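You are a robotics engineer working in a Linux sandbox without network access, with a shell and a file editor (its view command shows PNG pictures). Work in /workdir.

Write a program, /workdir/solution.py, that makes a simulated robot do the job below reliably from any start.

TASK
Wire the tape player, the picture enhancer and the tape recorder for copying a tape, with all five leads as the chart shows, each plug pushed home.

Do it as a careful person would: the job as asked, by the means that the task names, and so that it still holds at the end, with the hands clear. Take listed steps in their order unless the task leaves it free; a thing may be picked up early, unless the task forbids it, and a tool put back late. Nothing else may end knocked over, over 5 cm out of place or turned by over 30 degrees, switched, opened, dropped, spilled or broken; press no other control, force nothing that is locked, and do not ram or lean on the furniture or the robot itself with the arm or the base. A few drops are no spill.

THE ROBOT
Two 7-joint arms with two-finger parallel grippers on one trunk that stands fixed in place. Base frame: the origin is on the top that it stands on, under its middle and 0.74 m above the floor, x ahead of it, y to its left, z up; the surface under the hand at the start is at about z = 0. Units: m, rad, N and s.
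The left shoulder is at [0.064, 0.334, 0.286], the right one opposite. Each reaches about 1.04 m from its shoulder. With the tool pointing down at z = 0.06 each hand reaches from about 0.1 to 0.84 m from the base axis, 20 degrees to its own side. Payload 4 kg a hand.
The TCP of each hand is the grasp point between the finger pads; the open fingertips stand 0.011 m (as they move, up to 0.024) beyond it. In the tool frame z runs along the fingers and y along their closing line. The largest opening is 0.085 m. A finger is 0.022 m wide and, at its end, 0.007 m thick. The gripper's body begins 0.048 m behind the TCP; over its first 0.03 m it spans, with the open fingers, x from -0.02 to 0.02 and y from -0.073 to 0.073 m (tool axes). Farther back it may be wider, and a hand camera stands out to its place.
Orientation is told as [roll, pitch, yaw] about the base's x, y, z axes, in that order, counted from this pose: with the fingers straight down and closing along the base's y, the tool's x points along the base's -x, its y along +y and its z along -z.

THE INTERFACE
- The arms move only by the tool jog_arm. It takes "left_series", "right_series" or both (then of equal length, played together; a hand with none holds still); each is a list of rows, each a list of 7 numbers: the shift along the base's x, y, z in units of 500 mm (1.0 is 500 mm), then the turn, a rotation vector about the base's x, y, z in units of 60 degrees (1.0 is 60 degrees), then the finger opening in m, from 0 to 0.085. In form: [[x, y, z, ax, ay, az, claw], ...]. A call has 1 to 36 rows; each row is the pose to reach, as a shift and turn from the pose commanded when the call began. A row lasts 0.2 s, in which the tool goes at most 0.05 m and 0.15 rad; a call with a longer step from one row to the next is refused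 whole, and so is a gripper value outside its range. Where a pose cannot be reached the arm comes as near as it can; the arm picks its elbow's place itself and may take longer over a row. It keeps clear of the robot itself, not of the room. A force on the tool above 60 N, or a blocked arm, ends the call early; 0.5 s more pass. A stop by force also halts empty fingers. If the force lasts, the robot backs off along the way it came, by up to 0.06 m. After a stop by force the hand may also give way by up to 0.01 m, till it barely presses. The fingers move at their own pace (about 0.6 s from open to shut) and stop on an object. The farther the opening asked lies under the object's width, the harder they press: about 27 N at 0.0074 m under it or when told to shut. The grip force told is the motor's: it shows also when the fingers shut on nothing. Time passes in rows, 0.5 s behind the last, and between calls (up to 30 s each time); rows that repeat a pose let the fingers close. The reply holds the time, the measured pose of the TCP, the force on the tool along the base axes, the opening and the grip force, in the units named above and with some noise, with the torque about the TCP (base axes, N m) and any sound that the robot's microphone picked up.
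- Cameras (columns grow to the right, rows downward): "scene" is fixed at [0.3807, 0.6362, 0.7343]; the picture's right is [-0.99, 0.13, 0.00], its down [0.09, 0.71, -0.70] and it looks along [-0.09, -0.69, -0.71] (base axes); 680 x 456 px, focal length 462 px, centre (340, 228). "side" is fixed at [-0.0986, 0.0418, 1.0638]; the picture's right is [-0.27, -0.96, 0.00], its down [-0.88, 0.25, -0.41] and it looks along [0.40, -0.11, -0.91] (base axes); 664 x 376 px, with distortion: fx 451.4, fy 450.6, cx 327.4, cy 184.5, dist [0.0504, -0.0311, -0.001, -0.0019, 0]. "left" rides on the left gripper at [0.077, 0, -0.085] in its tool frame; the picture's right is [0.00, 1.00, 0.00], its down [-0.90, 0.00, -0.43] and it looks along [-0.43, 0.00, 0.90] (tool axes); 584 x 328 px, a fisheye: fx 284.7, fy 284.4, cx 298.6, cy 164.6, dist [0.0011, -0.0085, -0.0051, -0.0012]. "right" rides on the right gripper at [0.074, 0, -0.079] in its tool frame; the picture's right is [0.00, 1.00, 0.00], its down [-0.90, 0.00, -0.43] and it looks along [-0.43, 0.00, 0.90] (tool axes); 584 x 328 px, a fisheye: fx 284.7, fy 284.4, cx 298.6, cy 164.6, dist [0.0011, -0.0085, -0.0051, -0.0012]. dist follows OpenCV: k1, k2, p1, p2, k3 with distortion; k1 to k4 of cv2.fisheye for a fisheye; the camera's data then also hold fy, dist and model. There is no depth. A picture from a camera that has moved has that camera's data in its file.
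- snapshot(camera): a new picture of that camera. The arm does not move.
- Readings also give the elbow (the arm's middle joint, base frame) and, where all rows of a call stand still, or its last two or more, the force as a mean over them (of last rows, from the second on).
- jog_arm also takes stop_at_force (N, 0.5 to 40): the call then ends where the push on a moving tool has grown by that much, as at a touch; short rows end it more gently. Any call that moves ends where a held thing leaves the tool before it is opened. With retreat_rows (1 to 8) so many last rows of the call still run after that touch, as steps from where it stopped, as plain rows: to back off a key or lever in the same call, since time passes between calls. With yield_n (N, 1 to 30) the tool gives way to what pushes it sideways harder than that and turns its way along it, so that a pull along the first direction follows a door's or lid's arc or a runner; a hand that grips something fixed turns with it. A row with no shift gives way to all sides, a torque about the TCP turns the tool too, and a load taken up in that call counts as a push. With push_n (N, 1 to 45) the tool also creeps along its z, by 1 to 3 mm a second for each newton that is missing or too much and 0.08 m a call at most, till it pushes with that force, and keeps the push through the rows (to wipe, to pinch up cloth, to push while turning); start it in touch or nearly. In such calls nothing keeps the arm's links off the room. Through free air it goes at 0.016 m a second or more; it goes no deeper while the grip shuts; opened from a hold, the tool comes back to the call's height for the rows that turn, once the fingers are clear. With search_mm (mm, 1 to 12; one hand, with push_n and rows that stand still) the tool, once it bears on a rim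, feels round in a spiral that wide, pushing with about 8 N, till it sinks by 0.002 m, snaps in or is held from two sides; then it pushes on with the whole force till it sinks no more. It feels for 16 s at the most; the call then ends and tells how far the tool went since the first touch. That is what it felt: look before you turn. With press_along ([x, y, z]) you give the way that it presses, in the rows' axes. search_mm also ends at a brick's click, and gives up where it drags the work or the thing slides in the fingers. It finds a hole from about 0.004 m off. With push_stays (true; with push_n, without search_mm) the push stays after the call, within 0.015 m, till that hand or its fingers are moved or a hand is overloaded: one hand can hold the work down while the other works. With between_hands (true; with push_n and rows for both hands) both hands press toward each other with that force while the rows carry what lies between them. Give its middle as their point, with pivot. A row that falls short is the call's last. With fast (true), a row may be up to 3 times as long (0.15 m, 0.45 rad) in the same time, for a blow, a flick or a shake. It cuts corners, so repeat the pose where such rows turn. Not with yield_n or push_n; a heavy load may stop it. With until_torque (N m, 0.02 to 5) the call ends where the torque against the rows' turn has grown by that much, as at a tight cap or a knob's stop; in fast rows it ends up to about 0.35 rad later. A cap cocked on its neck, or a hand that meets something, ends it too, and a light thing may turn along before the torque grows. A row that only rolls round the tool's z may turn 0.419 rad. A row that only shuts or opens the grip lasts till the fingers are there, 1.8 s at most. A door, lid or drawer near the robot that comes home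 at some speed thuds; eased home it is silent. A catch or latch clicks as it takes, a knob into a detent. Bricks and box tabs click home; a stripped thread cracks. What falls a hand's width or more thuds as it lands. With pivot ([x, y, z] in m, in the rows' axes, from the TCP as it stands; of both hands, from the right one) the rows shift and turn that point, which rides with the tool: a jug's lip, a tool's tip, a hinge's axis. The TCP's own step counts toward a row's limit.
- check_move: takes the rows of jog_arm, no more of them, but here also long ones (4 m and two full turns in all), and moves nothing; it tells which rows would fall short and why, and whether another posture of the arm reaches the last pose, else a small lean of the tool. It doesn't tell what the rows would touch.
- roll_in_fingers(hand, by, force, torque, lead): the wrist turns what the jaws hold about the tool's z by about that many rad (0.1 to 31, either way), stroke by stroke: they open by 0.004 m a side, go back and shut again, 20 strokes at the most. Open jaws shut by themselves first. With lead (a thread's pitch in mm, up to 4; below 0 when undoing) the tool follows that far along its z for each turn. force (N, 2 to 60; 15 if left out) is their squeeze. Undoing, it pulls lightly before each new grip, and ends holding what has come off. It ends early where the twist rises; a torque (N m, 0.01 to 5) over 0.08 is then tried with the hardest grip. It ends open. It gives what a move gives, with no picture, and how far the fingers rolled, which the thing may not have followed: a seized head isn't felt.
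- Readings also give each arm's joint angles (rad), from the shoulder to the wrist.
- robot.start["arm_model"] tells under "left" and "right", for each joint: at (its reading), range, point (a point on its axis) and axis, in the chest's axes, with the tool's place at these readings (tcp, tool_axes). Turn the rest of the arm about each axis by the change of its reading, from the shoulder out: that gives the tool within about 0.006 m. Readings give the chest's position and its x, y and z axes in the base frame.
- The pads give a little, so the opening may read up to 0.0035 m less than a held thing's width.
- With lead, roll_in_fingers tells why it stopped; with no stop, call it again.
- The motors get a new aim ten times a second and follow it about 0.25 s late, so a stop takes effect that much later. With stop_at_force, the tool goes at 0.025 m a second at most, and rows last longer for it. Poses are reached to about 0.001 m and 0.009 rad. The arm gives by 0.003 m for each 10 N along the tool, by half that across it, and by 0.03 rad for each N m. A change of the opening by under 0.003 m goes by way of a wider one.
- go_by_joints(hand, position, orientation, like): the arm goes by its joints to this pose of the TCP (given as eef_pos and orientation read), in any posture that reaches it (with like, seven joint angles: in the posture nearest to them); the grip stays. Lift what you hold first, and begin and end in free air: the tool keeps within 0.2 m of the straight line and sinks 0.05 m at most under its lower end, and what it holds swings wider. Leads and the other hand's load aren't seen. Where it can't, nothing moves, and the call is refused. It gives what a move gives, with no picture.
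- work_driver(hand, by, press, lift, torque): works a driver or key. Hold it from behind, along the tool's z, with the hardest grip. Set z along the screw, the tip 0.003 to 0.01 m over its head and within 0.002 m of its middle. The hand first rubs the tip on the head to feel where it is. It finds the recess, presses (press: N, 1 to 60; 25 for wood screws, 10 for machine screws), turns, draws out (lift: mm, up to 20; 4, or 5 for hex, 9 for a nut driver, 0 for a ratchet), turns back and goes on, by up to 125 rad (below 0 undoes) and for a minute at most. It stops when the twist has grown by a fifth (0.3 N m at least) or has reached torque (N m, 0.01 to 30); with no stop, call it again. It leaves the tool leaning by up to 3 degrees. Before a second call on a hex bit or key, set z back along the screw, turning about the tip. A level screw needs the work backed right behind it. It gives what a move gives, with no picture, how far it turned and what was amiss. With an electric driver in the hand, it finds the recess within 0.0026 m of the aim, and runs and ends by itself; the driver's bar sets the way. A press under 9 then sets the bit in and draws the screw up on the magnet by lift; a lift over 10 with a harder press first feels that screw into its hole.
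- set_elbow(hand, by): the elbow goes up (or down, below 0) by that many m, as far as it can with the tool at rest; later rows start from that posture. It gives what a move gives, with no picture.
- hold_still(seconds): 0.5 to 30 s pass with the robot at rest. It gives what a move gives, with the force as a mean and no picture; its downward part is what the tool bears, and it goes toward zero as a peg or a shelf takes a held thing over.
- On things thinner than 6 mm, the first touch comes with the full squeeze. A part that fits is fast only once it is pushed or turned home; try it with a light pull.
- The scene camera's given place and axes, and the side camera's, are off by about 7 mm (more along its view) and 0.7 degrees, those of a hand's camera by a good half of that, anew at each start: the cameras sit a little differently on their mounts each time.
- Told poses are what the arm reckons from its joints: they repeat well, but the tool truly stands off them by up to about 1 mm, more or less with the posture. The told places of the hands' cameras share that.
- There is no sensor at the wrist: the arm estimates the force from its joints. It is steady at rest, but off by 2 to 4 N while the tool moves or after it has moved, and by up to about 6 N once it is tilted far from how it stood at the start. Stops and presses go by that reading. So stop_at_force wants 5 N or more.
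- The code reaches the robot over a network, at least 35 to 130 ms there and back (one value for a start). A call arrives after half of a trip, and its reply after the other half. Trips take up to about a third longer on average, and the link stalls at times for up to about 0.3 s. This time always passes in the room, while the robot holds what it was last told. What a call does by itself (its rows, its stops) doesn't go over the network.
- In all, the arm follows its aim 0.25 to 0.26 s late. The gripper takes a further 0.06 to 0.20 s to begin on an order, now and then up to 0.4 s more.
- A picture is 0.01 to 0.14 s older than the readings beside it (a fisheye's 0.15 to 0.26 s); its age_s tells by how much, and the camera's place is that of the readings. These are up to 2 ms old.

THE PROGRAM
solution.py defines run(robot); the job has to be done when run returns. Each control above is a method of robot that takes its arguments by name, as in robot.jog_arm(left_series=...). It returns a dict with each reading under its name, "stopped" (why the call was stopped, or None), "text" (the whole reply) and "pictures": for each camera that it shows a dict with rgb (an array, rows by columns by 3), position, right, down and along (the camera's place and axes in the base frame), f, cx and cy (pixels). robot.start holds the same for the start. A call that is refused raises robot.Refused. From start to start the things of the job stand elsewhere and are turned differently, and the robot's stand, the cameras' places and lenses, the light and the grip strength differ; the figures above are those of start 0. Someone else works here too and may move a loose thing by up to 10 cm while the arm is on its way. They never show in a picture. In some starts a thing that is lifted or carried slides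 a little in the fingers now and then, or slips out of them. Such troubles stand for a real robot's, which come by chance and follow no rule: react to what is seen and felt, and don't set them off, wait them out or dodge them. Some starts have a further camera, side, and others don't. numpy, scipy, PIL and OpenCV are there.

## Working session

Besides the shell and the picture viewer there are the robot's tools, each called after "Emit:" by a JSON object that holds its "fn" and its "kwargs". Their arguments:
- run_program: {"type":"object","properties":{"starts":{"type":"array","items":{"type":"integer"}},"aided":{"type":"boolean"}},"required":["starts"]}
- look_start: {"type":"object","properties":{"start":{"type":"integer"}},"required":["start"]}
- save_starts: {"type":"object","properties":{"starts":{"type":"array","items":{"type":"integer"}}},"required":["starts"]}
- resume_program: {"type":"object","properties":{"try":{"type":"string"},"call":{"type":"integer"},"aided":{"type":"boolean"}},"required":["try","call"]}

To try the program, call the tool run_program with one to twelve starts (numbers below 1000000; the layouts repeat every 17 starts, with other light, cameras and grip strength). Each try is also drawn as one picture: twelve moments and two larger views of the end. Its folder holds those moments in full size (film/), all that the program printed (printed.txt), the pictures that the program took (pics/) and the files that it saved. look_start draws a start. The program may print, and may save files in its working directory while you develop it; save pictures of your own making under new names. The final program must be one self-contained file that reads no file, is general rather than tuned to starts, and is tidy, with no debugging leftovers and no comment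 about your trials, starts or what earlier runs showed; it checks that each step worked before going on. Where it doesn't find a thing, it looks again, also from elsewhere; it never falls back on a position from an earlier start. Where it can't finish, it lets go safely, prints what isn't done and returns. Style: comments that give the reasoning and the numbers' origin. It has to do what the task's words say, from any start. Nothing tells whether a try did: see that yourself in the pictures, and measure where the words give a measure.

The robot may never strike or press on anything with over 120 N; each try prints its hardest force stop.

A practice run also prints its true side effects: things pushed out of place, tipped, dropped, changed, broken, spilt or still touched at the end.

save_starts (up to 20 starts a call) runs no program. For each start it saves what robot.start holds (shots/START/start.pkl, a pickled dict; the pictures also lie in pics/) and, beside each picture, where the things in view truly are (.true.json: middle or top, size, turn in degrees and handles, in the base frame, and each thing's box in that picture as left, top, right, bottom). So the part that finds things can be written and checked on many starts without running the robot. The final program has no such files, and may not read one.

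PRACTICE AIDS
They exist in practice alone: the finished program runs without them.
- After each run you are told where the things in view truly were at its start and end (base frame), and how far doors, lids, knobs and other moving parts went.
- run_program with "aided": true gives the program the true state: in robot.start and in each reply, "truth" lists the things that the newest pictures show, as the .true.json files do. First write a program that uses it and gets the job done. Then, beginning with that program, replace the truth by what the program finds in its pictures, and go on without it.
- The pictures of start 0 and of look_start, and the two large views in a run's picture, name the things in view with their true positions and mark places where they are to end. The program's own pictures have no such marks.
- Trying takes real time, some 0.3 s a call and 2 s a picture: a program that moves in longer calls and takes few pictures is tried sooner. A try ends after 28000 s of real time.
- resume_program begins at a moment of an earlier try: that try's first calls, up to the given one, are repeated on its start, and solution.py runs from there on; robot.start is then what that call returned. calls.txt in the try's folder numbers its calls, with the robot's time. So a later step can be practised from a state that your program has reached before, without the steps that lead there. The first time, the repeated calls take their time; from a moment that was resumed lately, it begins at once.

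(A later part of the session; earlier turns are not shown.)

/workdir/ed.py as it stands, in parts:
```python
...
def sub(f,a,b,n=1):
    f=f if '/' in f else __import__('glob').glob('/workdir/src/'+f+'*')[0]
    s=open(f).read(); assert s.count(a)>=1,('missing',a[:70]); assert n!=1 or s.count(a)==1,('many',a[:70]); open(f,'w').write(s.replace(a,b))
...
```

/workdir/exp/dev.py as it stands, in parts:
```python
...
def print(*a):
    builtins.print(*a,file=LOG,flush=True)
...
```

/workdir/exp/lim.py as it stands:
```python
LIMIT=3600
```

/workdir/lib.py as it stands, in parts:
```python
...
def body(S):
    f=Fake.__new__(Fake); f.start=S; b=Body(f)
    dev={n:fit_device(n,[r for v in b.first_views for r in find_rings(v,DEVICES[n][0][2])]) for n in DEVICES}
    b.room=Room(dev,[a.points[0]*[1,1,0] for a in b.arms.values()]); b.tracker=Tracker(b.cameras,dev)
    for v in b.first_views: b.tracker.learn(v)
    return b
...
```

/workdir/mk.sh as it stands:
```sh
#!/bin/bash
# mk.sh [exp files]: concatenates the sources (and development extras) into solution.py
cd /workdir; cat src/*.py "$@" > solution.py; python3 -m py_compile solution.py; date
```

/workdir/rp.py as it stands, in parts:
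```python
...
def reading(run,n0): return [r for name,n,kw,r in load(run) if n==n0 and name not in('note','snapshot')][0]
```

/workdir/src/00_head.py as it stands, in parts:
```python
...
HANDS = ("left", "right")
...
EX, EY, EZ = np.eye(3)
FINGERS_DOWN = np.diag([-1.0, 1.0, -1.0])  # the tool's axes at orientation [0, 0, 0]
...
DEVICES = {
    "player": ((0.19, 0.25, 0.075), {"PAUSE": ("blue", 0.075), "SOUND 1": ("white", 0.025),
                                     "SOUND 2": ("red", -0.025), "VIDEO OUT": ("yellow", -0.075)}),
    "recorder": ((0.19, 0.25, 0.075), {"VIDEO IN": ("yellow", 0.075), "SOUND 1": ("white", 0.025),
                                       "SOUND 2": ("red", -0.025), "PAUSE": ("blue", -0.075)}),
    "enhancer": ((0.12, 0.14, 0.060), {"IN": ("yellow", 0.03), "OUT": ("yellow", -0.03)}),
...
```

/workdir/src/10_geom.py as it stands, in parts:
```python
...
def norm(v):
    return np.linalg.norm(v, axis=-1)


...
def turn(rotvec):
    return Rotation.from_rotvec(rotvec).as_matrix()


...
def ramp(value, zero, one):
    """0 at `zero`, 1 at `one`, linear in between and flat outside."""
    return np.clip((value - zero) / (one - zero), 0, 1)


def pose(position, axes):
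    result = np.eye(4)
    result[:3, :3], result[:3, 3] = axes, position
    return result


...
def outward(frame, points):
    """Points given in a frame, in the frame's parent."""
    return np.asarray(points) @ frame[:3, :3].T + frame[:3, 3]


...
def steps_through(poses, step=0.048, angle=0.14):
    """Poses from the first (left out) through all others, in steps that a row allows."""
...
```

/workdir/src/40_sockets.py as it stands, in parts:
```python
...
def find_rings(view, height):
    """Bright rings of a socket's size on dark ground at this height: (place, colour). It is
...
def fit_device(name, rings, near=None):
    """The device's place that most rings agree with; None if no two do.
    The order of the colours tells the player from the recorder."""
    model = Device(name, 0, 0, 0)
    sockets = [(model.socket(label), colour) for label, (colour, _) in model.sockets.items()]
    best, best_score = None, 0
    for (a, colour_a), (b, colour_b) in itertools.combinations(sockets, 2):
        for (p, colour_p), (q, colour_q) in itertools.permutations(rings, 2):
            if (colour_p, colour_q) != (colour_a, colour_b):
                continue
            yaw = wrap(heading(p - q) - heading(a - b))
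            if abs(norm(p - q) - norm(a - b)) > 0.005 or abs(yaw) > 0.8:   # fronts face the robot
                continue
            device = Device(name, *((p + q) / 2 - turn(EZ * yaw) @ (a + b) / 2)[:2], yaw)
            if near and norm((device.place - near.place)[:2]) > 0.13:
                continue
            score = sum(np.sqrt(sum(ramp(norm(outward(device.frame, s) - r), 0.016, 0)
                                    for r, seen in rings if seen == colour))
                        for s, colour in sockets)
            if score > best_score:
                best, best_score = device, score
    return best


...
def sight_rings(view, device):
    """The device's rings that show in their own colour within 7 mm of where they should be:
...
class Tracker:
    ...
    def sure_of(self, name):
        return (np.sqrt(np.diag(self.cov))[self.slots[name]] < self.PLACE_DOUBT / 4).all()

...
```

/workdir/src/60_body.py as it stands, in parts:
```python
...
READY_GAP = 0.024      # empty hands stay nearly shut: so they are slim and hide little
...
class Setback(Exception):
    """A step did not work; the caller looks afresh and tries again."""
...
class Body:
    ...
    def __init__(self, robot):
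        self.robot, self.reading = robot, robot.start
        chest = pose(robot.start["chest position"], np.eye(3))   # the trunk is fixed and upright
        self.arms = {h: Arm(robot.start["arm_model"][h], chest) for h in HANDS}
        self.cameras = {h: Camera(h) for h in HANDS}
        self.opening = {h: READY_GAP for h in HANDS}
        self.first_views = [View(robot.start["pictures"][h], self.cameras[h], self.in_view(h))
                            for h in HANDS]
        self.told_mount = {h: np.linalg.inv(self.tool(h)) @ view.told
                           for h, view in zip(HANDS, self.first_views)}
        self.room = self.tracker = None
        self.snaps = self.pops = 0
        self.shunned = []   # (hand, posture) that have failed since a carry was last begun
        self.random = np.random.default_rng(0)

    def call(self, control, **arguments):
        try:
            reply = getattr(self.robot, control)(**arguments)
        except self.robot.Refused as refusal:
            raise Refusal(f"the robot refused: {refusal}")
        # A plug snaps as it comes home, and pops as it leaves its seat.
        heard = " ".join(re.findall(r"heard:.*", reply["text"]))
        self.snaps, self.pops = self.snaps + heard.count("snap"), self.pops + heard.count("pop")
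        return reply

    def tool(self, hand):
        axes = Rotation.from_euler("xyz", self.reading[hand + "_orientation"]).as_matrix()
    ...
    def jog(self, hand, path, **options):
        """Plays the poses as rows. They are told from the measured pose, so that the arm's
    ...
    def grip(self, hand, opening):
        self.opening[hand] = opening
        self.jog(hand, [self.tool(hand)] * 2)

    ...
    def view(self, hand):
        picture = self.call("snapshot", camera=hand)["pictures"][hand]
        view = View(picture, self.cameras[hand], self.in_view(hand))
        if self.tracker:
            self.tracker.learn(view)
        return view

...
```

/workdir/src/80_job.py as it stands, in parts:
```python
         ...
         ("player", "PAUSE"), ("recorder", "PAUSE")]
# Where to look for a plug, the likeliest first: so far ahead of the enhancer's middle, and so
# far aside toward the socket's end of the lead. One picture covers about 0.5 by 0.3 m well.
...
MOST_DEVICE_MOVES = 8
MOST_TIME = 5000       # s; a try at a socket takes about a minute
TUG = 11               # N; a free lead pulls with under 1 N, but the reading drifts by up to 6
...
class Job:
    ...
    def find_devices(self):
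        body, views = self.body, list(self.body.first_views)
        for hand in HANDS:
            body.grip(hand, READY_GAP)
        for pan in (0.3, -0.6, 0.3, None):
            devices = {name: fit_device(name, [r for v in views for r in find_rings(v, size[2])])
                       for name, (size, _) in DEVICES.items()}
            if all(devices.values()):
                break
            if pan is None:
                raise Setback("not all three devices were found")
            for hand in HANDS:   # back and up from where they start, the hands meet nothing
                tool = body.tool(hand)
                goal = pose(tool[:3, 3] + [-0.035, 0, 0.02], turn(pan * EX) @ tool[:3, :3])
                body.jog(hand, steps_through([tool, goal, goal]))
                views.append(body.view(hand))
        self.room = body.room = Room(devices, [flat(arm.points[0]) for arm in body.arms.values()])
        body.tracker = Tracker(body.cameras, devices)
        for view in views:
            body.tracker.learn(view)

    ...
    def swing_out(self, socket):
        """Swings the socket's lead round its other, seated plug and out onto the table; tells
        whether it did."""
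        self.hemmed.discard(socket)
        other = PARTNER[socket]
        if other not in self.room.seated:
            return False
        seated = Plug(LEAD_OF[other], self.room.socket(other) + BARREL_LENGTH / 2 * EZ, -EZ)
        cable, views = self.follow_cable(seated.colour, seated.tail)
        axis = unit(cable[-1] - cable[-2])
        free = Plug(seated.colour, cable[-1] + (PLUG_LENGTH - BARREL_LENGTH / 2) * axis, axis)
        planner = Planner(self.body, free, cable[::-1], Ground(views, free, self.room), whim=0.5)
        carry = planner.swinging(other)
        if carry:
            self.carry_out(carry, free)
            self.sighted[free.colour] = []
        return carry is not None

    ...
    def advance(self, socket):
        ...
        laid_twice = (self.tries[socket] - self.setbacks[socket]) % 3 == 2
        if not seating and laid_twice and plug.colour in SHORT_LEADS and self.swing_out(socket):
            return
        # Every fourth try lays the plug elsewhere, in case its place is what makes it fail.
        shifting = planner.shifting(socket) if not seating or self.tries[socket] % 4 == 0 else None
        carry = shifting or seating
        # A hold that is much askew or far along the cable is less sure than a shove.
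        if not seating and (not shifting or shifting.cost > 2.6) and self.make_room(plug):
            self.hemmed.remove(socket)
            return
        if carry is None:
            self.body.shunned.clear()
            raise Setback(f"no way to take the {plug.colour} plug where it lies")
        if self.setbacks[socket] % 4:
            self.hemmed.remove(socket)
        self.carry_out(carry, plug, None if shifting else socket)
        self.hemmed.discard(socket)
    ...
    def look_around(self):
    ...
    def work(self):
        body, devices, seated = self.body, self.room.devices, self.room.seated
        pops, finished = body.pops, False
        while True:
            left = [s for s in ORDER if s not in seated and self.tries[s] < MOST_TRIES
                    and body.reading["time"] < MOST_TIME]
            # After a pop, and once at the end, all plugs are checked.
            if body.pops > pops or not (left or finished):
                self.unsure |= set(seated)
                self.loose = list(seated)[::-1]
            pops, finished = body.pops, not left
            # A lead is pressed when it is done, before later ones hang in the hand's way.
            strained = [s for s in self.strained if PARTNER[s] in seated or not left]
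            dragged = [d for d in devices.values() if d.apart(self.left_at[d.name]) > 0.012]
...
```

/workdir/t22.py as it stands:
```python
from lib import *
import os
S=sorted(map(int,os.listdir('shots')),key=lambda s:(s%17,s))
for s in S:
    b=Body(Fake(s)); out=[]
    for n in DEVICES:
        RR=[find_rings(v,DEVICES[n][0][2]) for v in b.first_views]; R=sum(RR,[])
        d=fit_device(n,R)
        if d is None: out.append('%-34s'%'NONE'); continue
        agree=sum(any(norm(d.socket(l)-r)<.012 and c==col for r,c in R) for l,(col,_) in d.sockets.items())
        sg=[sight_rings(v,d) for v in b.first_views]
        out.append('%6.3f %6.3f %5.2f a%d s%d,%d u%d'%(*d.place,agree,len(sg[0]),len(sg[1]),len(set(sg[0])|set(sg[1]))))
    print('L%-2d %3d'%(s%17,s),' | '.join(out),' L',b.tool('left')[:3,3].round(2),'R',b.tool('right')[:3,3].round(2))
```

```bash
cd /workdir && cat ed.py && cp -r src old/src_040 && python3 - <<'E'
from ed import *
sub('40','''    """The device's place that most rings agree with; None if no two do.
    The order of the colours tells the player from the recorder."""
''','''    """The device's place that most rings agree with, or None. Only the order of the colours
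    tells the player from the recorder, and their two middle rings are alike: so it takes three
    rings, unless the device is known to be `near` some place."""
''')
sub('40','''    best, best_score = None, 0
    for (a, colour_a)''','''    best, best_score, least = None, 0, 2 if near else min(3, len(sockets))
    for (a, colour_a)''')
sub('40','''            score = sum(np.sqrt(sum(ramp(norm(outward(device.frame, s) - r), 0.016, 0)
                                    for r, seen in rings if seen == colour))
                        for s, colour in sockets)
            if score > best_score:
                best, best_score = device, score
''','''            votes = np.sqrt([sum(ramp(norm(outward(device.frame, s) - r), 0.016, 0)
                                 for r, seen in rings if seen == colour) for s, colour in sockets])
            if np.count_nonzero(votes) >= least and votes.sum() > best_score:
                best, best_score = device, votes.sum()
''')
sub('80','''        for pan in (0.3, -0.6, 0.3, None):
''','''        for lookout in (*LOOKOUTS, None):
''')
sub('80','''            if pan is None:
                raise Setback("not all three devices were found")
            for hand in HANDS:   # back and up from where they start, the hands meet nothing
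                tool = body.tool(hand)
                goal = pose(tool[:3, 3] + [-0.035, 0, 0.02], turn(pan * EX) @ tool[:3, :3])
                body.jog(hand, steps_through([tool, goal, goal]))
''','''            if lookout is None:
                raise Setback("not all three devices were found")
            for hand, side in zip(HANDS, (1, -1)):
                goal = pose(np.multiply(lookout, [1, side, 1]), FINGERS_DOWN)
                body.jog(hand, steps_through([body.tool(hand), goal, goal], 0.03))
''')
sub('80','''# Where to look for a plug, the likeliest first''','''# Where the hands go when glare hides a device's rings (the right one mirrored): high up and
# close before the shoulders, which is free air however the room lies.
LOOKOUTS = [(0.33, 0.26, 0.36), (0.30, 0.15, 0.40), (0.38, 0.36, 0.32)]
# Where to look for a plug, the likeliest first''')
import re
s=open('src/80_job.py').read(); print(s.count('self.hemmed.remove')); s=s.replace('self.hemmed.remove','self.hemmed.discard'); open('src/80_job.py','w').write(s)
sub('60','''        self.snaps = self.pops = 0
''','''        self.snaps = self.pops = self.knocks = 0
''')
sub('60','''        return reply

    def tool''','''        self.knocks += bool(re.search("blocked|passed its limit", reply.get("stopped") or ""))
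        return reply

    def tool''')
sub('80','''MOST_TIME = 5000 ''','''MOST_KNOCKS = 3        # an arm that keeps running into things has the room wrong
MOST_TIME = 5000 ''')
sub('80','''                    and body.reading["time"] < MOST_TIME]''','''                    and body.reading["time"] < MOST_TIME]''')
sub('80','''        pops, finished = body.pops, False
        while True:
''','''        pops, finished = body.pops, False
        while body.knocks < MOST_KNOCKS:
''')
E
grep -n "\.remove(\|\.pop(\| del " src/*.py; export OMP_NUM_THREADS=1 OPENBLAS_NUM_THREADS=1; python3 t22.py | grep NONE; cat src/70_plan.py
```

```text
import re
def sub(f,a,b,n=1):
    f=f if '/' in f else __import__('glob').glob('/workdir/src/'+f+'*')[0]
    s=open(f).read(); assert s.count(a)>=1,('missing',a[:70]); assert n!=1 or s.count(a)==1,('many',a[:70]); open(f,'w').write(s.replace(a,b))
def between(f,a,b,new):
    """replaces from a up to (not including) b"""
    f=f if '/' in f else __import__('glob').glob('/workdir/src/'+f+'*')[0]
    s=open(f).read(); i=s.index(a); j=len(s) if b is None else s.index(b,i+1); open(f,'w').write(s[:i]+new+s[j:])
2
src/50_leads.py:218:            del tops[plug.colour]
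src/60_body.py:409:            target = route.pop(0)
src/80_job.py:137:                self.survey(*parts.pop(0), [colour])
src/80_job.py:207:                covered.remove(socket)
src/80_job.py:209:                    del room.seated[socket]
src/80_job.py:321:                self.unsure.remove(socket)
src/80_job.py:352:        body, lean = self.body, self.room.seated.pop(socket)   # it is no obstacle to this hold
src/80_job.py:363:                del self.room.seated[socket]
src/80_job.py:571:                    self.press(self.loose.pop(0))
src/80_job.py:573:                    self.strained.remove(min(strained))
src/80_job.py:576:                    self.unpin(self.caught.pop(0))
L3  207 NONE                               |  0.509 -0.347  0.12 a4 s2,1 u3 |  0.487 -0.115  0.00 a2 s2,0 u2  L [0.46 0.06 0.37] R [ 0.23 -0.64  0.3 ]


# ---------------------------------------------------------------------------------------------
# Planning a carry
# ---------------------------------------------------------------------------------------------
# A plug lies flat and has to go in upright. So the fingers shut across it with the hand leaning
# back over the cable; a quarter turn forward then stands it on its pin, with the hand still
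# above the device. What is held has a frame: x along the lead toward the pin, z toward the hand.
# Choices are ranked by costs, scaled so that 1 is a marked drawback.

GRIP_STATION = 0.0195     # behind the barrel's face; the pads then clear the device by 4 mm
HOVER = 0.012             # of the pin's tip over the device
LEAST_CLEARANCE = 0.003   # 1 mm each for the errors of the arm, the camera and the hand's shape
SEATING_LEANS = (58, 50, 42, 32, 22, 12)   # degrees; any more, and the wrist is on the table
ANY_LEANS = (0, -25, 25, -50, 50)


def hold(lean, depth, reverse=False):
    """The tool's pose in the frame of what it holds. It leans toward the cable by `lean`, and
    the pads' lowest corner reaches `depth` past the lead's axis. The camera is on the pin's
    side unless `reverse`."""
    sin, cos, width = np.sin(abs(lean)), np.cos(lean), 2 * PAD_HALF
    # The pads touch the lead from `first` to `last`, counted from that corner.
    first = -depth * sin / cos
    if depth < width * sin:
        last = depth * cos / sin
    else:
        last = width * cos + (depth - width * sin) * sin / cos
    way = 1 if lean >= 0 else -1
    x, z = np.array([cos, 0, way * sin]), np.array([way * sin, 0, -cos])
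    tcp = np.array([-way * (first + last) / 2, 0, -depth]) + way * PAD_HALF * x - PAD_END * z
    return aligned(tcp, -x if reverse else x, z)


@dataclass(eq=False)
class Grasp:
    frame: np.ndarray     # of the lead, once the shutting fingers have turned it straight
    hold: np.ndarray
    station: float        # how far along the lead from the barrel's face
    gap: float            # of the fingers as they come down
    kind: tuple           # grasps of a kind are alike for the arm
    cost: float

    @property
    def tool(self):
        return self.frame @ self.hold

    @property
    def width(self):
        return 2 * (BARREL_RADIUS if self.station < BARREL_LENGTH else CABLE_RADIUS)

    @property
    def rest_height(self):
        """How far above a lying plug's axis this hold ends, with the fingertips just clear."""
        corners = outward(self.hold, [(PAD_HALF, 0, PAD_END), (-PAD_HALF, 0, PAD_END)])
        return max(0, -corners[:, 2].min() - BARREL_RADIUS) + 0.001


@dataclass(eq=False)
class Carry:
    grasp: Grasp
    end: np.ndarray       # the frame that the lead is brought to
    cost: float
    way_in: list = None   # the tool's poses: aloft, just over the lead, and at it
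    way: list = None      # ... from the lift to just over the end
    way_out: list = None  # ... and from the end back aloft
    hand: str = None
    posture: np.ndarray = None

    @property
    def path(self):
        return steps_through(self.way_in + self.way + self.way_out)


class Planner:
    """Finds the ways in which one plug, as just seen, can be carried. Pressing and shoving need
    no plug; the cable is then a point far under the table."""

    def __init__(self, body, plug=None, cable=-EZ[None], ground=None, whim=0.0):
        self.body, self.room = body, body.room
        self.plug, self.cable, self.ground = plug, cable, ground
        self.whim = whim   # a random part of the costs, so that a failure is not just repeated

    # Where to take hold

    def grasps(self, stations, leans, skews, reversals):
        """The grasps that have room, the best of each kind. Skewed ones fit in nearer to a
        device; the flat pads turn the light plug straight as they shut."""
        found, rolls = [], np.radians(np.arange(-150, 181, 30))
        for (station, point, along), roll in itertools.product(stations, rolls):
            radius = BARREL_RADIUS if station <= PLUG_LENGTH else CABLE_RADIUS
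            frame = aligned(point, along, EZ + 0.001 * EX) @ pose(0, turn(roll * EX))
            raised = self.room.work(point) - radius
            if roll and raised < 0.003:
                continue
            depths = {radius - 0.0004: 0}
            if raised > 0.001:   # the deeper the hold, the less an error of the height matters
                depths = {0.006: 0.3, 0.008: 0, 0.0095: -0.2}
            dangling = 8 * station + 0.6 * (station > PLUG_LENGTH)
            for lean, skew, reverse, depth in itertools.product(
                    np.radians(leans), np.radians(skews), reversals, depths):
                found.append(Grasp(
                    frame @ pose(0, turn(skew * EZ)), hold(lean, depth, reverse), station,
                    gap=round(2 * radius + 0.010 + 2 * PAD_HALF * abs(np.sin(skew)), 3),
                    kind=(round(station / 0.05), roll, lean, skew, reverse),
                    cost=4 * skew ** 2 + depths[depth] + dangling))
        for sizes in {(g.gap, g.width) for g in found}:
            group = [g for g in found if (g.gap, g.width) == sizes]
            for grasp, cost in zip(group, self.crowding([g.tool for g in group], *sizes)):
                grasp.cost += cost + self.whim * self.body.random.random()
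        best = {g.kind: g for g in sorted(found, key=lambda g: -g.cost) if np.isfinite(g.cost)}
        return sorted(best.values(), key=lambda g: g.cost)

    def crowding(self, tools, gap, width):
        """What it costs for things near by to shut from the gap to the width at these poses."""
        balls = hand_balls(gap)
        clear, arch = self.body.clearance(tools, balls)
        tips = np.concatenate([b[b[:, 2] > -0.005] for b in (balls, hand_balls(width))])
        pinch = (self.ground.distance(carried(tools, tips[:, :3])) - tips[:, 3]).min(1)
        costs = (0.6 * ramp(clear, 0.005, LEAST_CLEARANCE)
                 + 25 * arch + 60 * self.push(tools, balls)
                 + 0.5 * ramp(pinch, 0.005, 0) + 4 * ramp(pinch, 0, -0.003))
        return np.where(clear > LEAST_CLEARANCE, costs, np.inf)

    def push(self, tools, balls):
        """How far hands at these poses would push the plug's own cable aside."""
        centres = carried(tools, balls[:, :3])
        distance = cKDTree(self.cable).query(centres, distance_upper_bound=0.05)[0]
        return np.maximum(balls[:, 3] + CABLE_RADIUS - distance, 0).max(1)

    def plug_stations(self, *stations):
        return [(station, self.plug.point(station), self.plug.axis) for station in stations]

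    def cable_stations(self):
        """Places to take the cable. Where it is low the fingers go right down to the surface,
        since its height is known less well than that."""
        stations = []
        for i in range(2, len(self.cable) - 2, 2):
            point, along = self.cable[i].copy(), self.cable[i - 2] - self.cable[i + 2]
            if point[2] < self.room.support(point) + 0.012:
                point[2], along[2] = self.room.support(point) + CABLE_RADIUS, 0
            stations.append((PLUG_LENGTH + i * CABLE_STEP, point, unit(along)))
        return stations

    # Into a socket

    def ends(self, socket, held):
        """The frames in which a plug that is held so can stand in the socket, and their costs."""
        room, foot, partner = self.room, self.room.socket(socket), PARTNER[socket]
        first = partner not in room.seated
        # The cable bends away from the hand. It should bend toward the lead's other socket,
        # and also toward the front while the other plug still lies there.
        best_side = heading(unit(foot - room.socket(partner)) - 0.5 * first * room.front(socket))
        sides = np.arange(0, 2 * np.pi, np.pi / 12)
        ends = np.array([aligned(foot + GRIP_STATION * EZ, -EZ, side) for side in level(sides)])
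        clear, arch = self.body.clearance(ends @ held, hand_balls(READY_GAP))
        # From a hand that is low the camera doesn't see the ring.
        costs = (25 * arch + 0.3 * ramp(clear, 0.008, 0.004) + 0.7 * (0.85 - held[0, 2])
                 + (0.5 if first else 0.15) * wrap(sides - best_side) ** 2
                 + self.whim * self.body.random.random(len(sides)))
        return ends[clear > 0.004], costs[clear > 0.004]

    def seating(self, socket, limit=3.5):
        """The best carry that ends in the socket, or None."""
        grasps = self.grasps(self.plug_stations(GRIP_STATION), SEATING_LEANS,
                             (0, -12, 12, -24, 24), (False,))
        carries = [Carry(grasp, end, grasp.cost + cost) for grasp in grasps[:30]
                   for end, cost in zip(*self.ends(socket, grasp.hold))
                   if grasp.cost + cost < limit + self.whim]
        # From the front, the plug passes no standing ones and keeps its mate off the devices.
        over = (PIN_LENGTH[self.plug.colour] + HOVER) * EZ
        before = (0.05 if PARTNER[socket] in self.room.seated else 0.09) * self.room.front(socket)
        return self.best(carries, lambda carry, arm: self.lift(carry, arm, over + before, over))

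    def pressing(self, socket):
        """The best way to a hold on a plug that stands in the socket, or None."""
        carries = []
        for lean in np.radians((55, 35)):
            held = hold(lean, BARREL_RADIUS + 0.002)
            for side, (end, cost) in enumerate(zip(*self.ends(socket, held))):
                frame = shifted(end, 0.005 * EZ)   # a plug that is not home stands that high
                grasp = Grasp(frame, held, GRIP_STATION, READY_GAP, (lean, side), 0)
                carries.append(Carry(grasp, end, cost, way=[]))
        return self.best(carries)

    # To a better place

    def shifting(self, socket):
        """The best carry to a place from which the plug can be seated, or None. For this the
        hand may lean any way, and take the cable where the plug is hemmed in."""
        grasps = self.grasps(self.plug_stations(0.013, 0.007, GRIP_STATION) + self.cable_stations(),
                             ANY_LEANS, (0, -25, 25, -38, 38), (False, True))[:80]

        def with_way(carry, arm):
            """A plug that hangs from the fingers lands first, and its cable is laid behind it."""
            hang = carry.grasp.station - BARREL_LENGTH / 2
            landing = (PLUG_LENGTH + hang) * EZ + 0.5 * hang * carry.end[:3, 0]
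            return self.lift(carry, arm, landing, 0.02 * EZ)

        for centre, axis, pull in self.resting_places(socket) if grasps else []:
            laid = Plug(self.plug.colour, centre, axis)
            # Let go, a plug swings round by up to 20 degrees toward where its cable pulls.
            sprung = replace(laid, axis=unit(axis + 0.4 * unit(pull)))
            if all(Planner(self.body, plug, plug.tail, self.ground).seating(socket, limit)
                   for plug, limit in ((laid, 2.0), (sprung, 2.6))):
                ends = [aligned(laid.point(g.station) + g.rest_height * EZ, axis, EZ)
                        for g in grasps]
                carry = self.best([Carry(g, end, g.cost) for g, end in zip(grasps, ends)], with_way)
                if carry:
                    return carry
        return None

    def resting_places(self, socket):
        """Free, flat places with room for the hand, that the cable can reach:
        (centre, axis, the way from the cable's far part to there)."""
        plug, room, ground, partner = self.plug, self.room, self.ground, PARTNER[socket]
        spots = ground.points[::9, ::9].reshape(-1, 3) + (BARREL_RADIUS - CABLE_RADIUS) * EZ
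        spots = spots[(ground.freedom(spots) > 0.015) & (norm(spots - plug.centre) > 0.01)]
        centres, axes = np.repeat(spots, 16, 0), np.tile(compass(16), (len(spots), 1))
        on_table = centres[:, 2] < 0.02
        if partner in room.seated:
            # The arch takes up about 0.09 m of the cable, and the way down to the table more.
            anchor = room.socket(partner)
            reach = CABLE_LENGTH[plug.colour] - np.where(on_table, 0.125, 0.09)
        else:
            anchor, reach = self.cable[-1] + 0.1 * unit(self.cable[-1] - plug.centre), 1.0
        pull = flat(centres - 0.025 * axes - anchor)
        free = np.min([ground.freedom(centres + on * axes) for on in (0.012, -0.005, -0.02)], 0)
        columns = np.min([norm(centres - foot) for foot in room.columns], 0)
        costs = (4 * norm(centres - plug.centre) + 0.3 * (1 - axes @ plug.axis)
                 + 2 * (1 - (axes * unit(pull)).sum(1))     # it would spring round
                 + ramp(norm(pull), 0.14, 0.07)             # the cable would stand in a loop
                 + ramp(free, 0.032, 0.018) + 1.5 * ramp(columns, 0.24, 0.12)
                 + 2 * ramp(room.furniture(centres), 0.17, 0.06)
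                 + (2.0 if plug.colour == "white" else 0.3) * ~on_table   # lost among the print
                 + 3 * on_table * ramp(room.chart[0] - centres[:, 0], 0.31, 0.26)   # round a corner
                 + self.whim * self.body.random.random(len(axes)))
        order = np.argsort(costs)
        order = order[((free > 0.016) & (norm(pull) < reach))[order]][:1200]
        if not len(order):
            return
        frames = np.array([aligned(Plug(plug.colour, centres[i], axes[i]).point(GRIP_STATION),
                                   axes[i], EZ) for i in order])
        costs[order] += np.min([self.drawback(socket, frames, lean)
                                for lean in np.radians((55, 40, 25))], 0)
        for _ in range(8):   # the best, and then the best of those that differ from it
            best = order[costs[order].argmin()]
            yield centres[best], axes[best], pull[best]
            costs += 10 * (norm(centres - centres[best]) + 0.08 * norm(axes - axes[best]) < 0.06)

    def drawback(self, socket, frames, lean):
        """A quick estimate of what it costs to seat plugs that lie in these frames."""
        body, held = self.body, hold(lean, BARREL_RADIUS)
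        ends, end_costs = self.ends(socket, held)
        # The plug may settle a little off, so the hand needs its room with some to spare.
        tools = frames @ hold(lean, -0.01)
        clear, arch = body.clearance(tools, hand_balls(READY_GAP + 0.02))
        reach = np.full(len(frames), 9.0)
        for hand, arm in body.arms.items() if len(ends) else []:
            index, q = arm.postures(ends @ held)
            ending = end_costs[index[body.spare(hand, q, PARKED) > 0.005]].min(initial=9)
            wrists, span = arm.wrist(tools), arm.span(tools)
            free = np.minimum(norm(flat(wrists - body.arms[OTHER[hand]].points[0])) - 0.07,
                              self.room.furniture(wrists))
            cramped = ramp(span, 0.33, 0.28) + ramp(span, 0.66, 0.72) + ramp(free, 0.12, 0.07)
            reach = np.minimum(reach, ending + 3 * cramped)
        return 3 * ramp(clear, 0.018, 0) + 25 * arch + reach

    def swinging(self, socket):
        """The best carry that swings the cable of a seated plug, and with it the free one, out
        onto the open table; or None. It is let go in the air, once the free plug has landed."""
        room, foot, ways, carries = self.room, self.room.socket(socket), compass(24), []
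        for grasp in self.grasps(self.cable_stations()[:10], ANY_LEANS, (0,), (False, True))[:40]:
            length = PLUG_LENGTH + len(self.cable) * CABLE_STEP - grasp.station
            rest = max(CABLE_LENGTH[self.plug.colour] - length, 0) + PLUG_LENGTH
            height = np.clip(0.5 * rest, 0.03, 0.1)
            # The bend over the seated plug takes up about 0.06 m.
            square = (length - 0.06) ** 2 - (foot[2] + PLUG_LENGTH - height) ** 2
            places = flat(foot) + np.sqrt(np.clip(square, 0.07 ** 2, 0.22 ** 2)) * ways
            landings = places + 0.05 * ways
            free = np.min([room.furniture(landings) - 0.06]
                          + [norm(landings - column) - 0.12 for column in room.columns]
                          + [device.distance(landings) for device in room.devices.values()], 0)
            aside = np.abs(landings[:, 1] - room.chart[1])   # toward the table's ends
            costs = 4 * ramp(free, 0.12, 0.03) + 4 * ramp(aside, 0.25, 0.55)
            for i in np.flatnonzero(costs < 3):
                spin = wrap(heading(ways[i]) - heading(grasp.frame[:3, 3] - foot))
                axes = turn(spin * EZ) @ grasp.frame[:3, :3]
                tip = Rotation.align_vectors([unit(ways[i] - 0.7 * EZ)], [axes[:, 0]])[0]
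                carries.append(Carry(grasp, pose(places[i] + height * EZ, tip.as_matrix() @ axes),
                                     grasp.cost + costs[i] + 0.4 * (abs(spin) + tip.magnitude())))
        return self.best(carries, lambda carry, arm: self.lift(carry, arm, 0.06 * EZ, 0.02 * EZ))

    # Devices in the way

    def shoving(self, device, spot, push):
        """The best way to push a spot on the device's front with the shut fingertips, or None."""
        out, balls, carries = -device.frame[:3, 0], hand_balls(0.0), []
        others = [d for d in self.room.devices.values() if d.name != device.name]
        for kind in itertools.product(np.radians((0, -20, 20, -40, 40)), np.radians((45, 60, 72)),
                                      (False, True)):
            slant, lean, reverse = kind
            frame = aligned(spot, turn(slant * out) @ -EZ, out)
            grasp = Grasp(frame, hold(lean, -0.006, reverse), 0, 0.0, kind, abs(slant))
            pushed = shifted(frame @ hold(lean, 0, reverse), push)
            centres = outward(pushed, balls[:, :3])
            if all((other.distance(centres) > balls[:, 3] + 0.005).all() for other in others):
                arch = self.body.clearance([grasp.tool, pushed], balls)[1].max()
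                carries.append(Carry(grasp, frame, grasp.cost + 25 * arch, way=[pushed]))
        return self.best(carries)

    def pinned(self):
        """The device that stands on the cable, and the cable's likely course under it as balls;
        or None. The further on, the less sure that course is, and the less room it is given."""
        cable = np.r_[self.plug.point([0, 0.02]), self.cable]
        onward = unit(flat(cable[-1] - cable[-14:][0]))
        unseen = cable[-1] + np.outer(np.arange(0, 0.06, CABLE_STEP), onward)
        for point in np.r_[self.cable, unseen]:
            for device in self.room.devices.values():
                if point[2] < 0.015 and device.distance(point) < 0.004:
                    gone = np.arange(0, 0.25, 0.005)
                    return device, np.c_[point + np.outer(gone, onward), 0.016 - 0.1 * gone]
        return None

    # Ways there, and arms to go them

    def with_approach(self, carry):
        """The carry with its ways in and out; None if there is no room for them."""
        body, grasp, last = self.body, carry.grasp, carry.end @ carry.grasp.hold
        near = shifted(grasp.tool, 0.025 * grasp.frame[:3, 2])
        way_in = [body.aloft(near), near, grasp.tool]
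        tools, balls = steps_through(way_in, 0.008), hand_balls(grasp.gap)
        if body.clearance(tools, balls)[0].min() < LEAST_CLEARANCE:
            return None
        # Drawn well back along their length, the fingers slip out of any loop of the cable.
        for back in (0.08, 0.055, 0.03):
            off = shifted(last, 0.02 * carry.end[:3, 2] - back * last[:3, 2])
            way_out = [last, off, body.aloft(off)]
            clear = body.clearance(steps_through(way_out, 0.008), hand_balls(READY_GAP))[0].min()
            walls = self.room.furniture(outward(off, np.r_[HAND_HULL[:, :3], [WRIST]])).min()
            if clear > LEAST_CLEARANCE and (back < 0.04 or walls > 0.085):
                # The camera and the wrist would hook a cable that they came up under.
                hooks = HAND_HULL[2:6]
                under = hooks[:, 3] - self.room.canopy(carried([grasp.tool, last], hooks[:, :3]))
                cost = 20 * self.push(tools, balls).max() + 8 * under.max(1).clip(0).sum()
                return replace(carry, way_in=way_in, way_out=way_out, cost=carry.cost + cost)
        return None

    def lift(self, carry, arm, *stops):
        """The carry with its lowest clear way through the air; None if there is no room for one.
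        `stops` are the last two places that it passes, counted from its end."""
        grasp = carry.grasp
        start, axes, arrival = grasp.frame[:3, 3], grasp.frame[:3, :3], carry.end[:3, 3] + stops[0]
        # The lead is tipped the short way and turned about the upright, both at once.
        whole = Rotation.from_matrix(carry.end[:3, :3] @ axes.T)
        spin = wrap(2 * np.arctan2(*whole.as_quat()[2:])) * EZ
        tip = rotvec(turn(-spin) @ whole.as_matrix())
        ahead = np.array([min(grasp.station, GRIP_STATION) + a for a in (0.006, -0.007, -0.02)])
        held = np.c_[inward(grasp.hold, np.outer(ahead, EX)), [0.006] * 3]
        balls = np.r_[hand_balls(grasp.width), held]
        least = max(start[2] + 0.025, arrival[2] - 0.02)
        for height in np.unique(np.maximum(least, [0, 0.10, 0.125, 0.16, 0.19])):
            a, b = np.r_[start[:2], height], np.r_[arrival[:2], max(height, arrival[2])]
            frames = [pose(a + s * (b - a), turn(s * spin) @ turn(s * tip) @ axes)
                      for s in np.linspace(0, 1, 7)]
            way = [frame @ grasp.hold for frame in frames + [shifted(carry.end, stops[1])]]
            if arm.span(way).min() < 0.295:
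                continue
            clear, arch = self.body.clearance(steps_through(way, 0.012, 0.08), balls)
            if clear.min() > 0.008:
                cost = 10 * arch.max() + 5 * max(height - 0.125, 0)
                return replace(carry, way=way, cost=carry.cost + cost)
        return None

    def best(self, carries, with_way=lambda carry, arm: carry):
        """Of the carries that an arm can make from end to end in one posture, the best. They are
        worked out in batches, the cheapest first, until no later one can win."""
        body, postures, made = self.body, {}, []
        carries = sorted(carries, key=lambda carry: carry.cost)
        approached = functools.cache(self.with_approach)

        def poses(carry):
            """Its first and last pose, each under a key that like poses share."""
            last = carry.end @ carry.grasp.hold
            return {carry.grasp.kind: shifted(carry.grasp.tool, 0.05 * EZ),
                    tuple(np.round(25 * last[:3]).ravel()): last}

        for first in range(0, len(carries), 16):
            batch = carries[first:first + 16]
            if any(carry.cost < batch[0].cost + 0.4 for carry in made):
                break
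            for hand, arm in body.arms.items():
                new = {key: tool for carry in batch for key, tool in poses(carry).items()
                       if (hand, key) not in postures}
                if new:
                    index, q = arm.postures(list(new.values()))
                    fits = body.spare(hand, q, PARKED) > -0.005
                    postures |= {(hand, key): q[fits & (index == i)] for i, key in enumerate(new)}
                reached = [approached(carry) for carry in batch
                           if all(len(postures[hand, key]) for key in poses(carry))]
                laid_out = [with_way(carry, arm) for carry in reached if carry]
                made += self.rehearsed(hand, [(carry, q) for carry in laid_out if carry
                                              for q in postures[hand, carry.grasp.kind]])
        return min(made, key=lambda carry: carry.cost, default=None)

    def rehearsed(self, hand, tries):
        """Of these (carry, rough posture), the carries that the arm has room for."""
        if not tries:
            return []
        body, (carries, q) = self.body, zip(*tries)
        q, _ = body.arms[hand].follow(np.array(q), np.array([c.way_in[0] for c in carries]), 4)
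        paths = {carry: carry.path for carry in set(carries)}
        spares = body.rehearse(hand, q, [paths[carry] for carry in carries], PARKED)
        costs = 0.08 * norm((q - body.joints(hand)) * JOINT_WEIGHT) + 0.8 * ramp(spares, 0.025, 0)
        return [replace(carries[i], cost=carries[i].cost + costs[i], hand=hand, posture=q[i])
                for i in np.flatnonzero(spares > 0)
                if not any(h == hand and norm(failed - q[i]) < 0.6 for h, failed in body.shunned)]
```

```bash
cd /workdir && export OMP_NUM_THREADS=1 OPENBLAS_NUM_THREADS=1; python3 t22.py | grep ' 375 '; cat > exp/e9.py <<'E'


def run(robot):
    np.set_printoptions(precision=3,suppress=True)
    job=Job(robot); body=job.body
    for hand in HANDS: body.grip(hand, READY_GAP)
    for lookout in LOOKOUTS:
        views=[]
        for hand, side in zip(HANDS, (1, -1)):
            goal = pose(np.multiply(lookout, [1, side, 1]), FINGERS_DOWN)
            st=body.jog(hand, steps_through([body.tool(hand), goal, goal], 0.03))
            if st or np.abs(body.tool(hand)-goal).max()>.02: print('off',hand,st,body.tool(hand)[:3,3])
            views.append(body.view(hand))
        devices = {name: fit_device(name, [r for v in views for r in find_rings(v, size[2])]) for name, (size, _) in DEVICES.items()}
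        print(*[(d.place,[len(sight_rings(v,d)) for v in views]) if d else None for d in devices.values()])
    body.first_views=views
    job.look_around()
    print(*[(d.place,bool(body.tracker.sure_of(n))) for n,d in job.room.devices.items()])
E
./mk.sh exp/e9.py
```

```text
L1  375  0.461  0.148  0.09 a3 s2,0 u2 |  0.463 -0.284  0.00 a4 s3,4 u4 |  0.414 -0.065  0.02 a2 s2,2 u2  L [0.36 0.1  0.35] R [ 0.41 -0.35  0.26]
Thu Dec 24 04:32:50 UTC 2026
```

Emit:
{"fn": "run_program", "kwargs": {"starts": [207,340,354,394,402], "aided": true}}

```text
start 207: the program ran to its end; ended at 42 s after 28 calls; force stops 0; side effects: none; picture: runs/047_start207/film.png
truly, at the start (base frame, m): yellow lead middle [0.404, 0.018, 0.031]; yellow plug middle [0.348, 0.167, 0.007], turned -167.0 degrees; yellow plug middle [0.527, -0.07, 0.067], turned 73.0 degrees; green lead middle [0.408, -0.378, 0.002]; green plug middle [0.39, -0.209, 0.007], turned 4.0 degrees; green plug middle [0.451, -0.543, 0.006], turned 19.0 degrees; white lead middle [0.315, -0.038, 0.002]; white plug middle [0.298, 0.293, 0.007], turned 11.0 degrees; white plug middle [0.335, -0.369, 0.006], turned 5.0 degrees; red lead middle [0.254, -0.216, 0.002]; red plug middle [0.195, 0.11, 0.007], turned 12.0 degrees; red plug middle [0.313, -0.542, 0.007], turned 18.0 degrees; blue lead middle [0.365, -0.258, 0.004]; blue plug middle [0.322, 0.11, 0.008], turned -76.0 degrees; blue plug middle [0.36, -0.656, 0.007], turned 6.0 degrees; tape player middle [0.511, 0.102, 0.038], turned -91.0 degrees
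truly, at the end (base frame, m): yellow lead middle [0.404, 0.018, 0.031]; yellow plug middle [0.348, 0.167, 0.007], turned -167.0 degrees; yellow plug middle [0.527, -0.07, 0.067], turned 73.0 degrees; green lead middle [0.408, -0.378, 0.002]; green plug middle [0.39, -0.209, 0.007], turned 4.0 degrees; green plug middle [0.451, -0.543, 0.006], turned 19.0 degrees; white lead middle [0.315, -0.038, 0.002]; white plug middle [0.298, 0.293, 0.007], turned 11.0 degrees; white plug middle [0.335, -0.369, 0.006], turned 5.0 degrees; red lead middle [0.254, -0.216, 0.002]; red plug middle [0.195, 0.11, 0.007], turned 12.0 degrees; red plug middle [0.313, -0.542, 0.007], turned 18.0 degrees; blue lead middle [0.365, -0.258, 0.004]; blue plug middle [0.322, 0.11, 0.008], turned -76.0 degrees; blue plug middle [0.36, -0.656, 0.007], turned 6.0 degrees; tape recorder middle [0.506, -0.347, 0.038], turned -82.0 degrees
(array([ 0.513,  0.101, -0.03 ]), [4, 3]) (array([ 0.505, -0.345,  0.153]), [0, 4]) (array([ 0.486, -0.113,  0.1  ]), [1, 2])
(array([ 0.515,  0.099, -0.03 ]), [4, 4]) (array([ 0.509, -0.351,  0.126]), [0, 4]) (array([ 0.488, -0.116,  0.   ]), [2, 2])
(array([ 0.513,  0.102, -0.03 ]), [4, 1]) (array([ 0.511, -0.349,  0.15 ]), [0, 4]) (array([ 0.486, -0.111,  0.077]), [0, 2])
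(array([ 0.514,  0.101, -0.022]), True) (array([ 0.509, -0.347,  0.144]), True) (array([ 0.486, -0.115, -0.001]), True)

start 340: the program ran to its end; ended at 42 s after 29 calls; force stops 0; side effects: none; picture: runs/047_start340/film.png
truly, at the start (base frame, m): yellow lead middle [0.276, 0.15, 0.002]; yellow plug middle [0.28, 0.322, 0.007], turned 2.0 degrees; yellow plug middle [0.271, -0.022, 0.007], turned 3.0 degrees; green lead middle [0.322, -0.346, 0.002]; green plug middle [0.272, -0.182, 0.007], turned -169.0 degrees; green plug middle [0.374, -0.51, 0.007], turned 22.0 degrees; white lead middle [0.183, -0.064, 0.002]; white plug middle [0.169, 0.26, 0.006], turned -180.0 degrees; white plug middle [0.196, -0.389, 0.006], turned -7.0 degrees; red lead middle [0.197, -0.066, 0.003]; red plug middle [0.224, 0.264, 0.007], turned 58.0 degrees; red plug middle [0.165, -0.395, 0.007], turned -7.0 degrees; blue lead middle [0.15, -0.168, 0.003]; blue plug middle [0.09, 0.23, 0.006], turned 8.0 degrees; blue plug middle [0.203, -0.567, 0.006], turned -173.0 degrees; wiring chart middle [0.578, -0.094, 0.186], turned -88.0 degrees
truly, at the end (base frame, m): yellow lead middle [0.276, 0.15, 0.002]; yellow plug middle [0.28, 0.322, 0.007], turned 2.0 degrees; yellow plug middle [0.271, -0.022, 0.007], turned 3.0 degrees; green lead middle [0.322, -0.346, 0.002]; green plug middle [0.272, -0.182, 0.007], turned -169.0 degrees; green plug middle [0.374, -0.51, 0.007], turned 22.0 degrees; white lead middle [0.183, -0.064, 0.002]; white plug middle [0.169, 0.26, 0.006], turned -180.0 degrees; white plug middle [0.196, -0.389, 0.006], turned -7.0 degrees; red lead middle [0.197, -0.066, 0.003]; red plug middle [0.224, 0.264, 0.007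], turned 58.0 degrees; red plug middle [0.165, -0.395, 0.007], turned -7.0 degrees; blue lead middle [0.15, -0.168, 0.003]; blue plug middle [0.09, 0.23, 0.006], turned 8.0 degrees; blue plug middle [0.203, -0.567, 0.006], turned -173.0 degrees; tape player middle [0.409, 0.112, 0.038], turned -87.0 degrees
(array([0.406, 0.113, 0.045]), [4, 3]) (array([ 0.409, -0.335,  0.061]), [0, 4]) (array([ 0.373, -0.11 ,  0.025]), [2, 1])
(array([0.406, 0.111, 0.045]), [4, 4]) (array([ 0.409, -0.34 ,  0.067]), [1, 4]) (array([ 0.373, -0.113,  0.025]), [2, 1])
(array([0.406, 0.111, 0.04 ]), [4, 1]) (array([ 0.409, -0.343,  0.044]), [0, 3]) (array([ 0.372, -0.113,  0.05 ]), [0, 2])
(array([0.408, 0.111, 0.052]), True) (array([ 0.41 , -0.341,  0.049]), True) (array([ 0.375, -0.114,  0.023]), True)

start 354: the program ran to its end; ended at 35 s after 28 calls; force stops 0; side effects: none; picture: runs/047_start354/film.png
truly, at the start (base frame, m): yellow lead middle [0.303, 0.319, 0.002]; yellow plug middle [0.315, 0.491, 0.007], turned -1.0 degrees; yellow plug middle [0.292, 0.148, 0.007], turned 1.0 degrees; green lead middle [0.306, -0.152, 0.002]; green plug middle [0.352, 0.013, 0.007], turned -10.0 degrees; green plug middle [0.261, -0.318, 0.007], turned -12.0 degrees; white lead middle [0.255, 0.18, 0.002]; white plug middle [0.262, 0.511, 0.007], turned 6.0 degrees; white plug middle [0.248, -0.152, 0.006], turned 0.0 degrees; red lead middle [0.231, 0.006, 0.002]; red plug middle [0.238, 0.337, 0.007], turned 1.0 degrees; red plug middle [0.224, -0.326, 0.007], turned 6.0 degrees; blue lead middle [0.188, 0.019, 0.002]; blue plug middle [0.234, 0.42, 0.007], turned 2.0 degrees; blue plug middle [0.142, -0.382, 0.006], turned -6.0 degrees; tape player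 middle [0.46, 0.318, 0.038], turned -89.0 degrees
truly, at the end (base frame, m): yellow lead middle [0.303, 0.319, 0.002]; yellow plug middle [0.315, 0.491, 0.007], turned -1.0 degrees; yellow plug middle [0.292, 0.148, 0.007], turned 1.0 degrees; green lead middle [0.306, -0.152, 0.002]; green plug middle [0.352, 0.013, 0.007], turned -10.0 degrees; green plug middle [0.261, -0.318, 0.007], turned -12.0 degrees; white lead middle [0.255, 0.18, 0.002]; white plug middle [0.262, 0.511, 0.007], turned 6.0 degrees; white plug middle [0.248, -0.152, 0.006], turned 0.0 degrees; red lead middle [0.231, 0.006, 0.002]; red plug middle [0.238, 0.337, 0.007], turned 1.0 degrees; red plug middle [0.224, -0.326, 0.007], turned 6.0 degrees; blue lead middle [0.188, 0.019, 0.002]; blue plug middle [0.234, 0.42, 0.007], turned 2.0 degrees; blue plug middle [0.142, -0.382, 0.006], turned -6.0 degrees; tape player middle [0.46, 0.318, 0.038], turned -89.0 degrees
(array([0.461, 0.32 , 0.061]), [3, 0]) (array([ 0.464, -0.148,  0.03 ]), [2, 0]) (array([0.466, 0.084, 0.227]), [2, 2])
(array([0.464, 0.321, 0.03 ]), [4, 1]) (array([ 0.464, -0.151,  0.03 ]), [4, 4]) (array([0.466, 0.084, 0.227]), [2, 2])
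(array([0.46 , 0.322, 0.021]), [4, 0]) (array([ 0.47 , -0.158,  0.02 ]), [0, 4]) (array([0.467, 0.085, 0.227]), [1, 0])
(array([0.463, 0.319, 0.023]), True) (array([ 0.469, -0.158,  0.021]), True) (array([0.465, 0.084, 0.231]), True)

start 394: the program ran to its end; ended at 41 s after 28 calls; force stops 0; side effects: none; picture: runs/047_start394/film.png
truly, at the start (base frame, m): yellow lead middle [0.404, 0.018, 0.031]; yellow plug middle [0.348, 0.167, 0.007], turned -167.0 degrees; yellow plug middle [0.527, -0.07, 0.067], turned 73.0 degrees; green lead middle [0.408, -0.378, 0.002]; green plug middle [0.39, -0.209, 0.007], turned 4.0 degrees; green plug middle [0.451, -0.543, 0.006], turned 19.0 degrees; white lead middle [0.315, -0.038, 0.002]; white plug middle [0.298, 0.293, 0.007], turned 11.0 degrees; white plug middle [0.335, -0.369, 0.006], turned 5.0 degrees; red lead middle [0.254, -0.216, 0.002]; red plug middle [0.195, 0.11, 0.007], turned 12.0 degrees; red plug middle [0.313, -0.542, 0.007], turned 18.0 degrees; blue lead middle [0.365, -0.258, 0.004]; blue plug middle [0.322, 0.11, 0.008], turned -76.0 degrees; blue plug middle [0.36, -0.656, 0.007], turned 6.0 degrees; wiring chart middle [0.68, -0.078, 0.186], turned -90.0 degrees
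truly, at the end (base frame, m): yellow lead middle [0.404, 0.018, 0.031]; yellow plug middle [0.348, 0.167, 0.007], turned -167.0 degrees; yellow plug middle [0.527, -0.07, 0.067], turned 73.0 degrees; green lead middle [0.408, -0.378, 0.002]; green plug middle [0.39, -0.209, 0.007], turned 4.0 degrees; green plug middle [0.451, -0.543, 0.006], turned 19.0 degrees; white lead middle [0.315, -0.038, 0.002]; white plug middle [0.298, 0.293, 0.007], turned 11.0 degrees; white plug middle [0.335, -0.369, 0.006], turned 5.0 degrees; red lead middle [0.254, -0.216, 0.002]; red plug middle [0.195, 0.11, 0.007], turned 12.0 degrees; red plug middle [0.313, -0.542, 0.007], turned 18.0 degrees; blue lead middle [0.365, -0.258, 0.004]; blue plug middle [0.322, 0.11, 0.008], turned -76.0 degrees; blue plug middle [0.36, -0.656, 0.007], turned 6.0 degrees; tape recorder middle [0.506, -0.347, 0.038], turned -82.0 degrees
(array([ 0.509,  0.098, -0.03 ]), [4, 3]) (array([ 0.502, -0.35 ,  0.136]), [0, 4]) (array([ 0.48 , -0.117, -0.025]), [1, 2])
(array([ 0.51 ,  0.097, -0.03 ]), [4, 4]) (array([ 0.504, -0.345,  0.14 ]), [0, 4]) (array([ 0.481, -0.119,  0.   ]), [2, 2])
(array([ 0.51 ,  0.099, -0.03 ]), [4, 1]) (array([ 0.507, -0.345,  0.15 ]), [0, 4]) (array([ 0.481, -0.116,  0.   ]), [0, 2])
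(array([ 0.513,  0.103, -0.022]), True) (array([ 0.507, -0.346,  0.143]), True) (array([ 0.485, -0.113, -0.001]), True)

start 402: the program ran to its end; ended at 37 s after 28 calls; force stops 0; side effects: none; picture: runs/047_start402/film.png
truly, at the start (base frame, m): yellow lead middle [0.371, 0.212, 0.002]; yellow plug middle [0.363, 0.383, 0.007], turned 6.0 degrees; yellow plug middle [0.38, 0.04, 0.007], turned 8.0 degrees; green lead middle [0.346, -0.175, 0.002]; green plug middle [0.338, -0.004, 0.007], turned 9.0 degrees; green plug middle [0.355, -0.347, 0.007], turned 7.0 degrees; white lead middle [0.309, 0.059, 0.002]; white plug middle [0.292, 0.39, 0.007], turned 17.0 degrees; white plug middle [0.325, -0.272, 0.006], turned 4.0 degrees; red lead middle [0.219, 0.01, 0.002]; red plug middle [0.164, 0.336, 0.007], turned 13.0 degrees; red plug middle [0.282, -0.315, 0.007], turned 6.0 degrees; blue lead middle [0.252, -0.109, 0.003]; blue plug middle [0.21, 0.275, 0.006], turned 31.0 degrees; blue plug middle [0.202, -0.503, 0.006], turned 176.0 degrees; tape player middle [0.512, 0.226, 0.038], turned -90.0 degrees
truly, at the end (base frame, m): yellow lead middle [0.371, 0.212, 0.002]; yellow plug middle [0.363, 0.383, 0.007], turned 6.0 degrees; yellow plug middle [0.38, 0.04, 0.007], turned 8.0 degrees; green lead middle [0.346, -0.175, 0.002]; green plug middle [0.338, -0.004, 0.007], turned 9.0 degrees; green plug middle [0.355, -0.347, 0.007], turned 7.0 degrees; white lead middle [0.309, 0.059, 0.002]; white plug middle [0.292, 0.39, 0.007], turned 17.0 degrees; white plug middle [0.325, -0.272, 0.006], turned 4.0 degrees; red lead middle [0.219, 0.01, 0.002]; red plug middle [0.164, 0.336, 0.007], turned 13.0 degrees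; red plug middle [0.282, -0.315, 0.007], turned 6.0 degrees; blue lead middle [0.252, -0.109, 0.003]; blue plug middle [0.21, 0.275, 0.006], turned 31.0 degrees; blue plug middle [0.202, -0.503, 0.006], turned 176.0 degrees; tape player middle [0.512, 0.226, 0.038], turned -90.0 degrees
(array([0.507, 0.227, 0.   ]), [4, 0]) (array([ 0.483, -0.255,  0.01 ]), [0, 0]) (array([ 0.478, -0.016,  0.   ]), [2, 0])
(array([0.522, 0.22 , 0.   ]), [0, 2]) (array([ 0.485, -0.256,  0.   ]), [2, 4]) (array([ 0.491, -0.02 ,  0.   ]), [0, 2])
(array([0.507, 0.226, 0.   ]), [4, 0]) (array([ 0.489, -0.252,  0.089]), [0, 3]) (array([ 0.478, -0.017,  0.   ]), [1, 0])
(array([0.512, 0.226, 0.006]), True) (array([ 0.489, -0.252,  0.009]), True) (array([ 0.484, -0.015,  0.001]), True)
```

```bash
cd /workdir && ./mk.sh exp/dev.py exp/lim.py
```

```text
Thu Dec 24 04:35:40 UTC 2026
```

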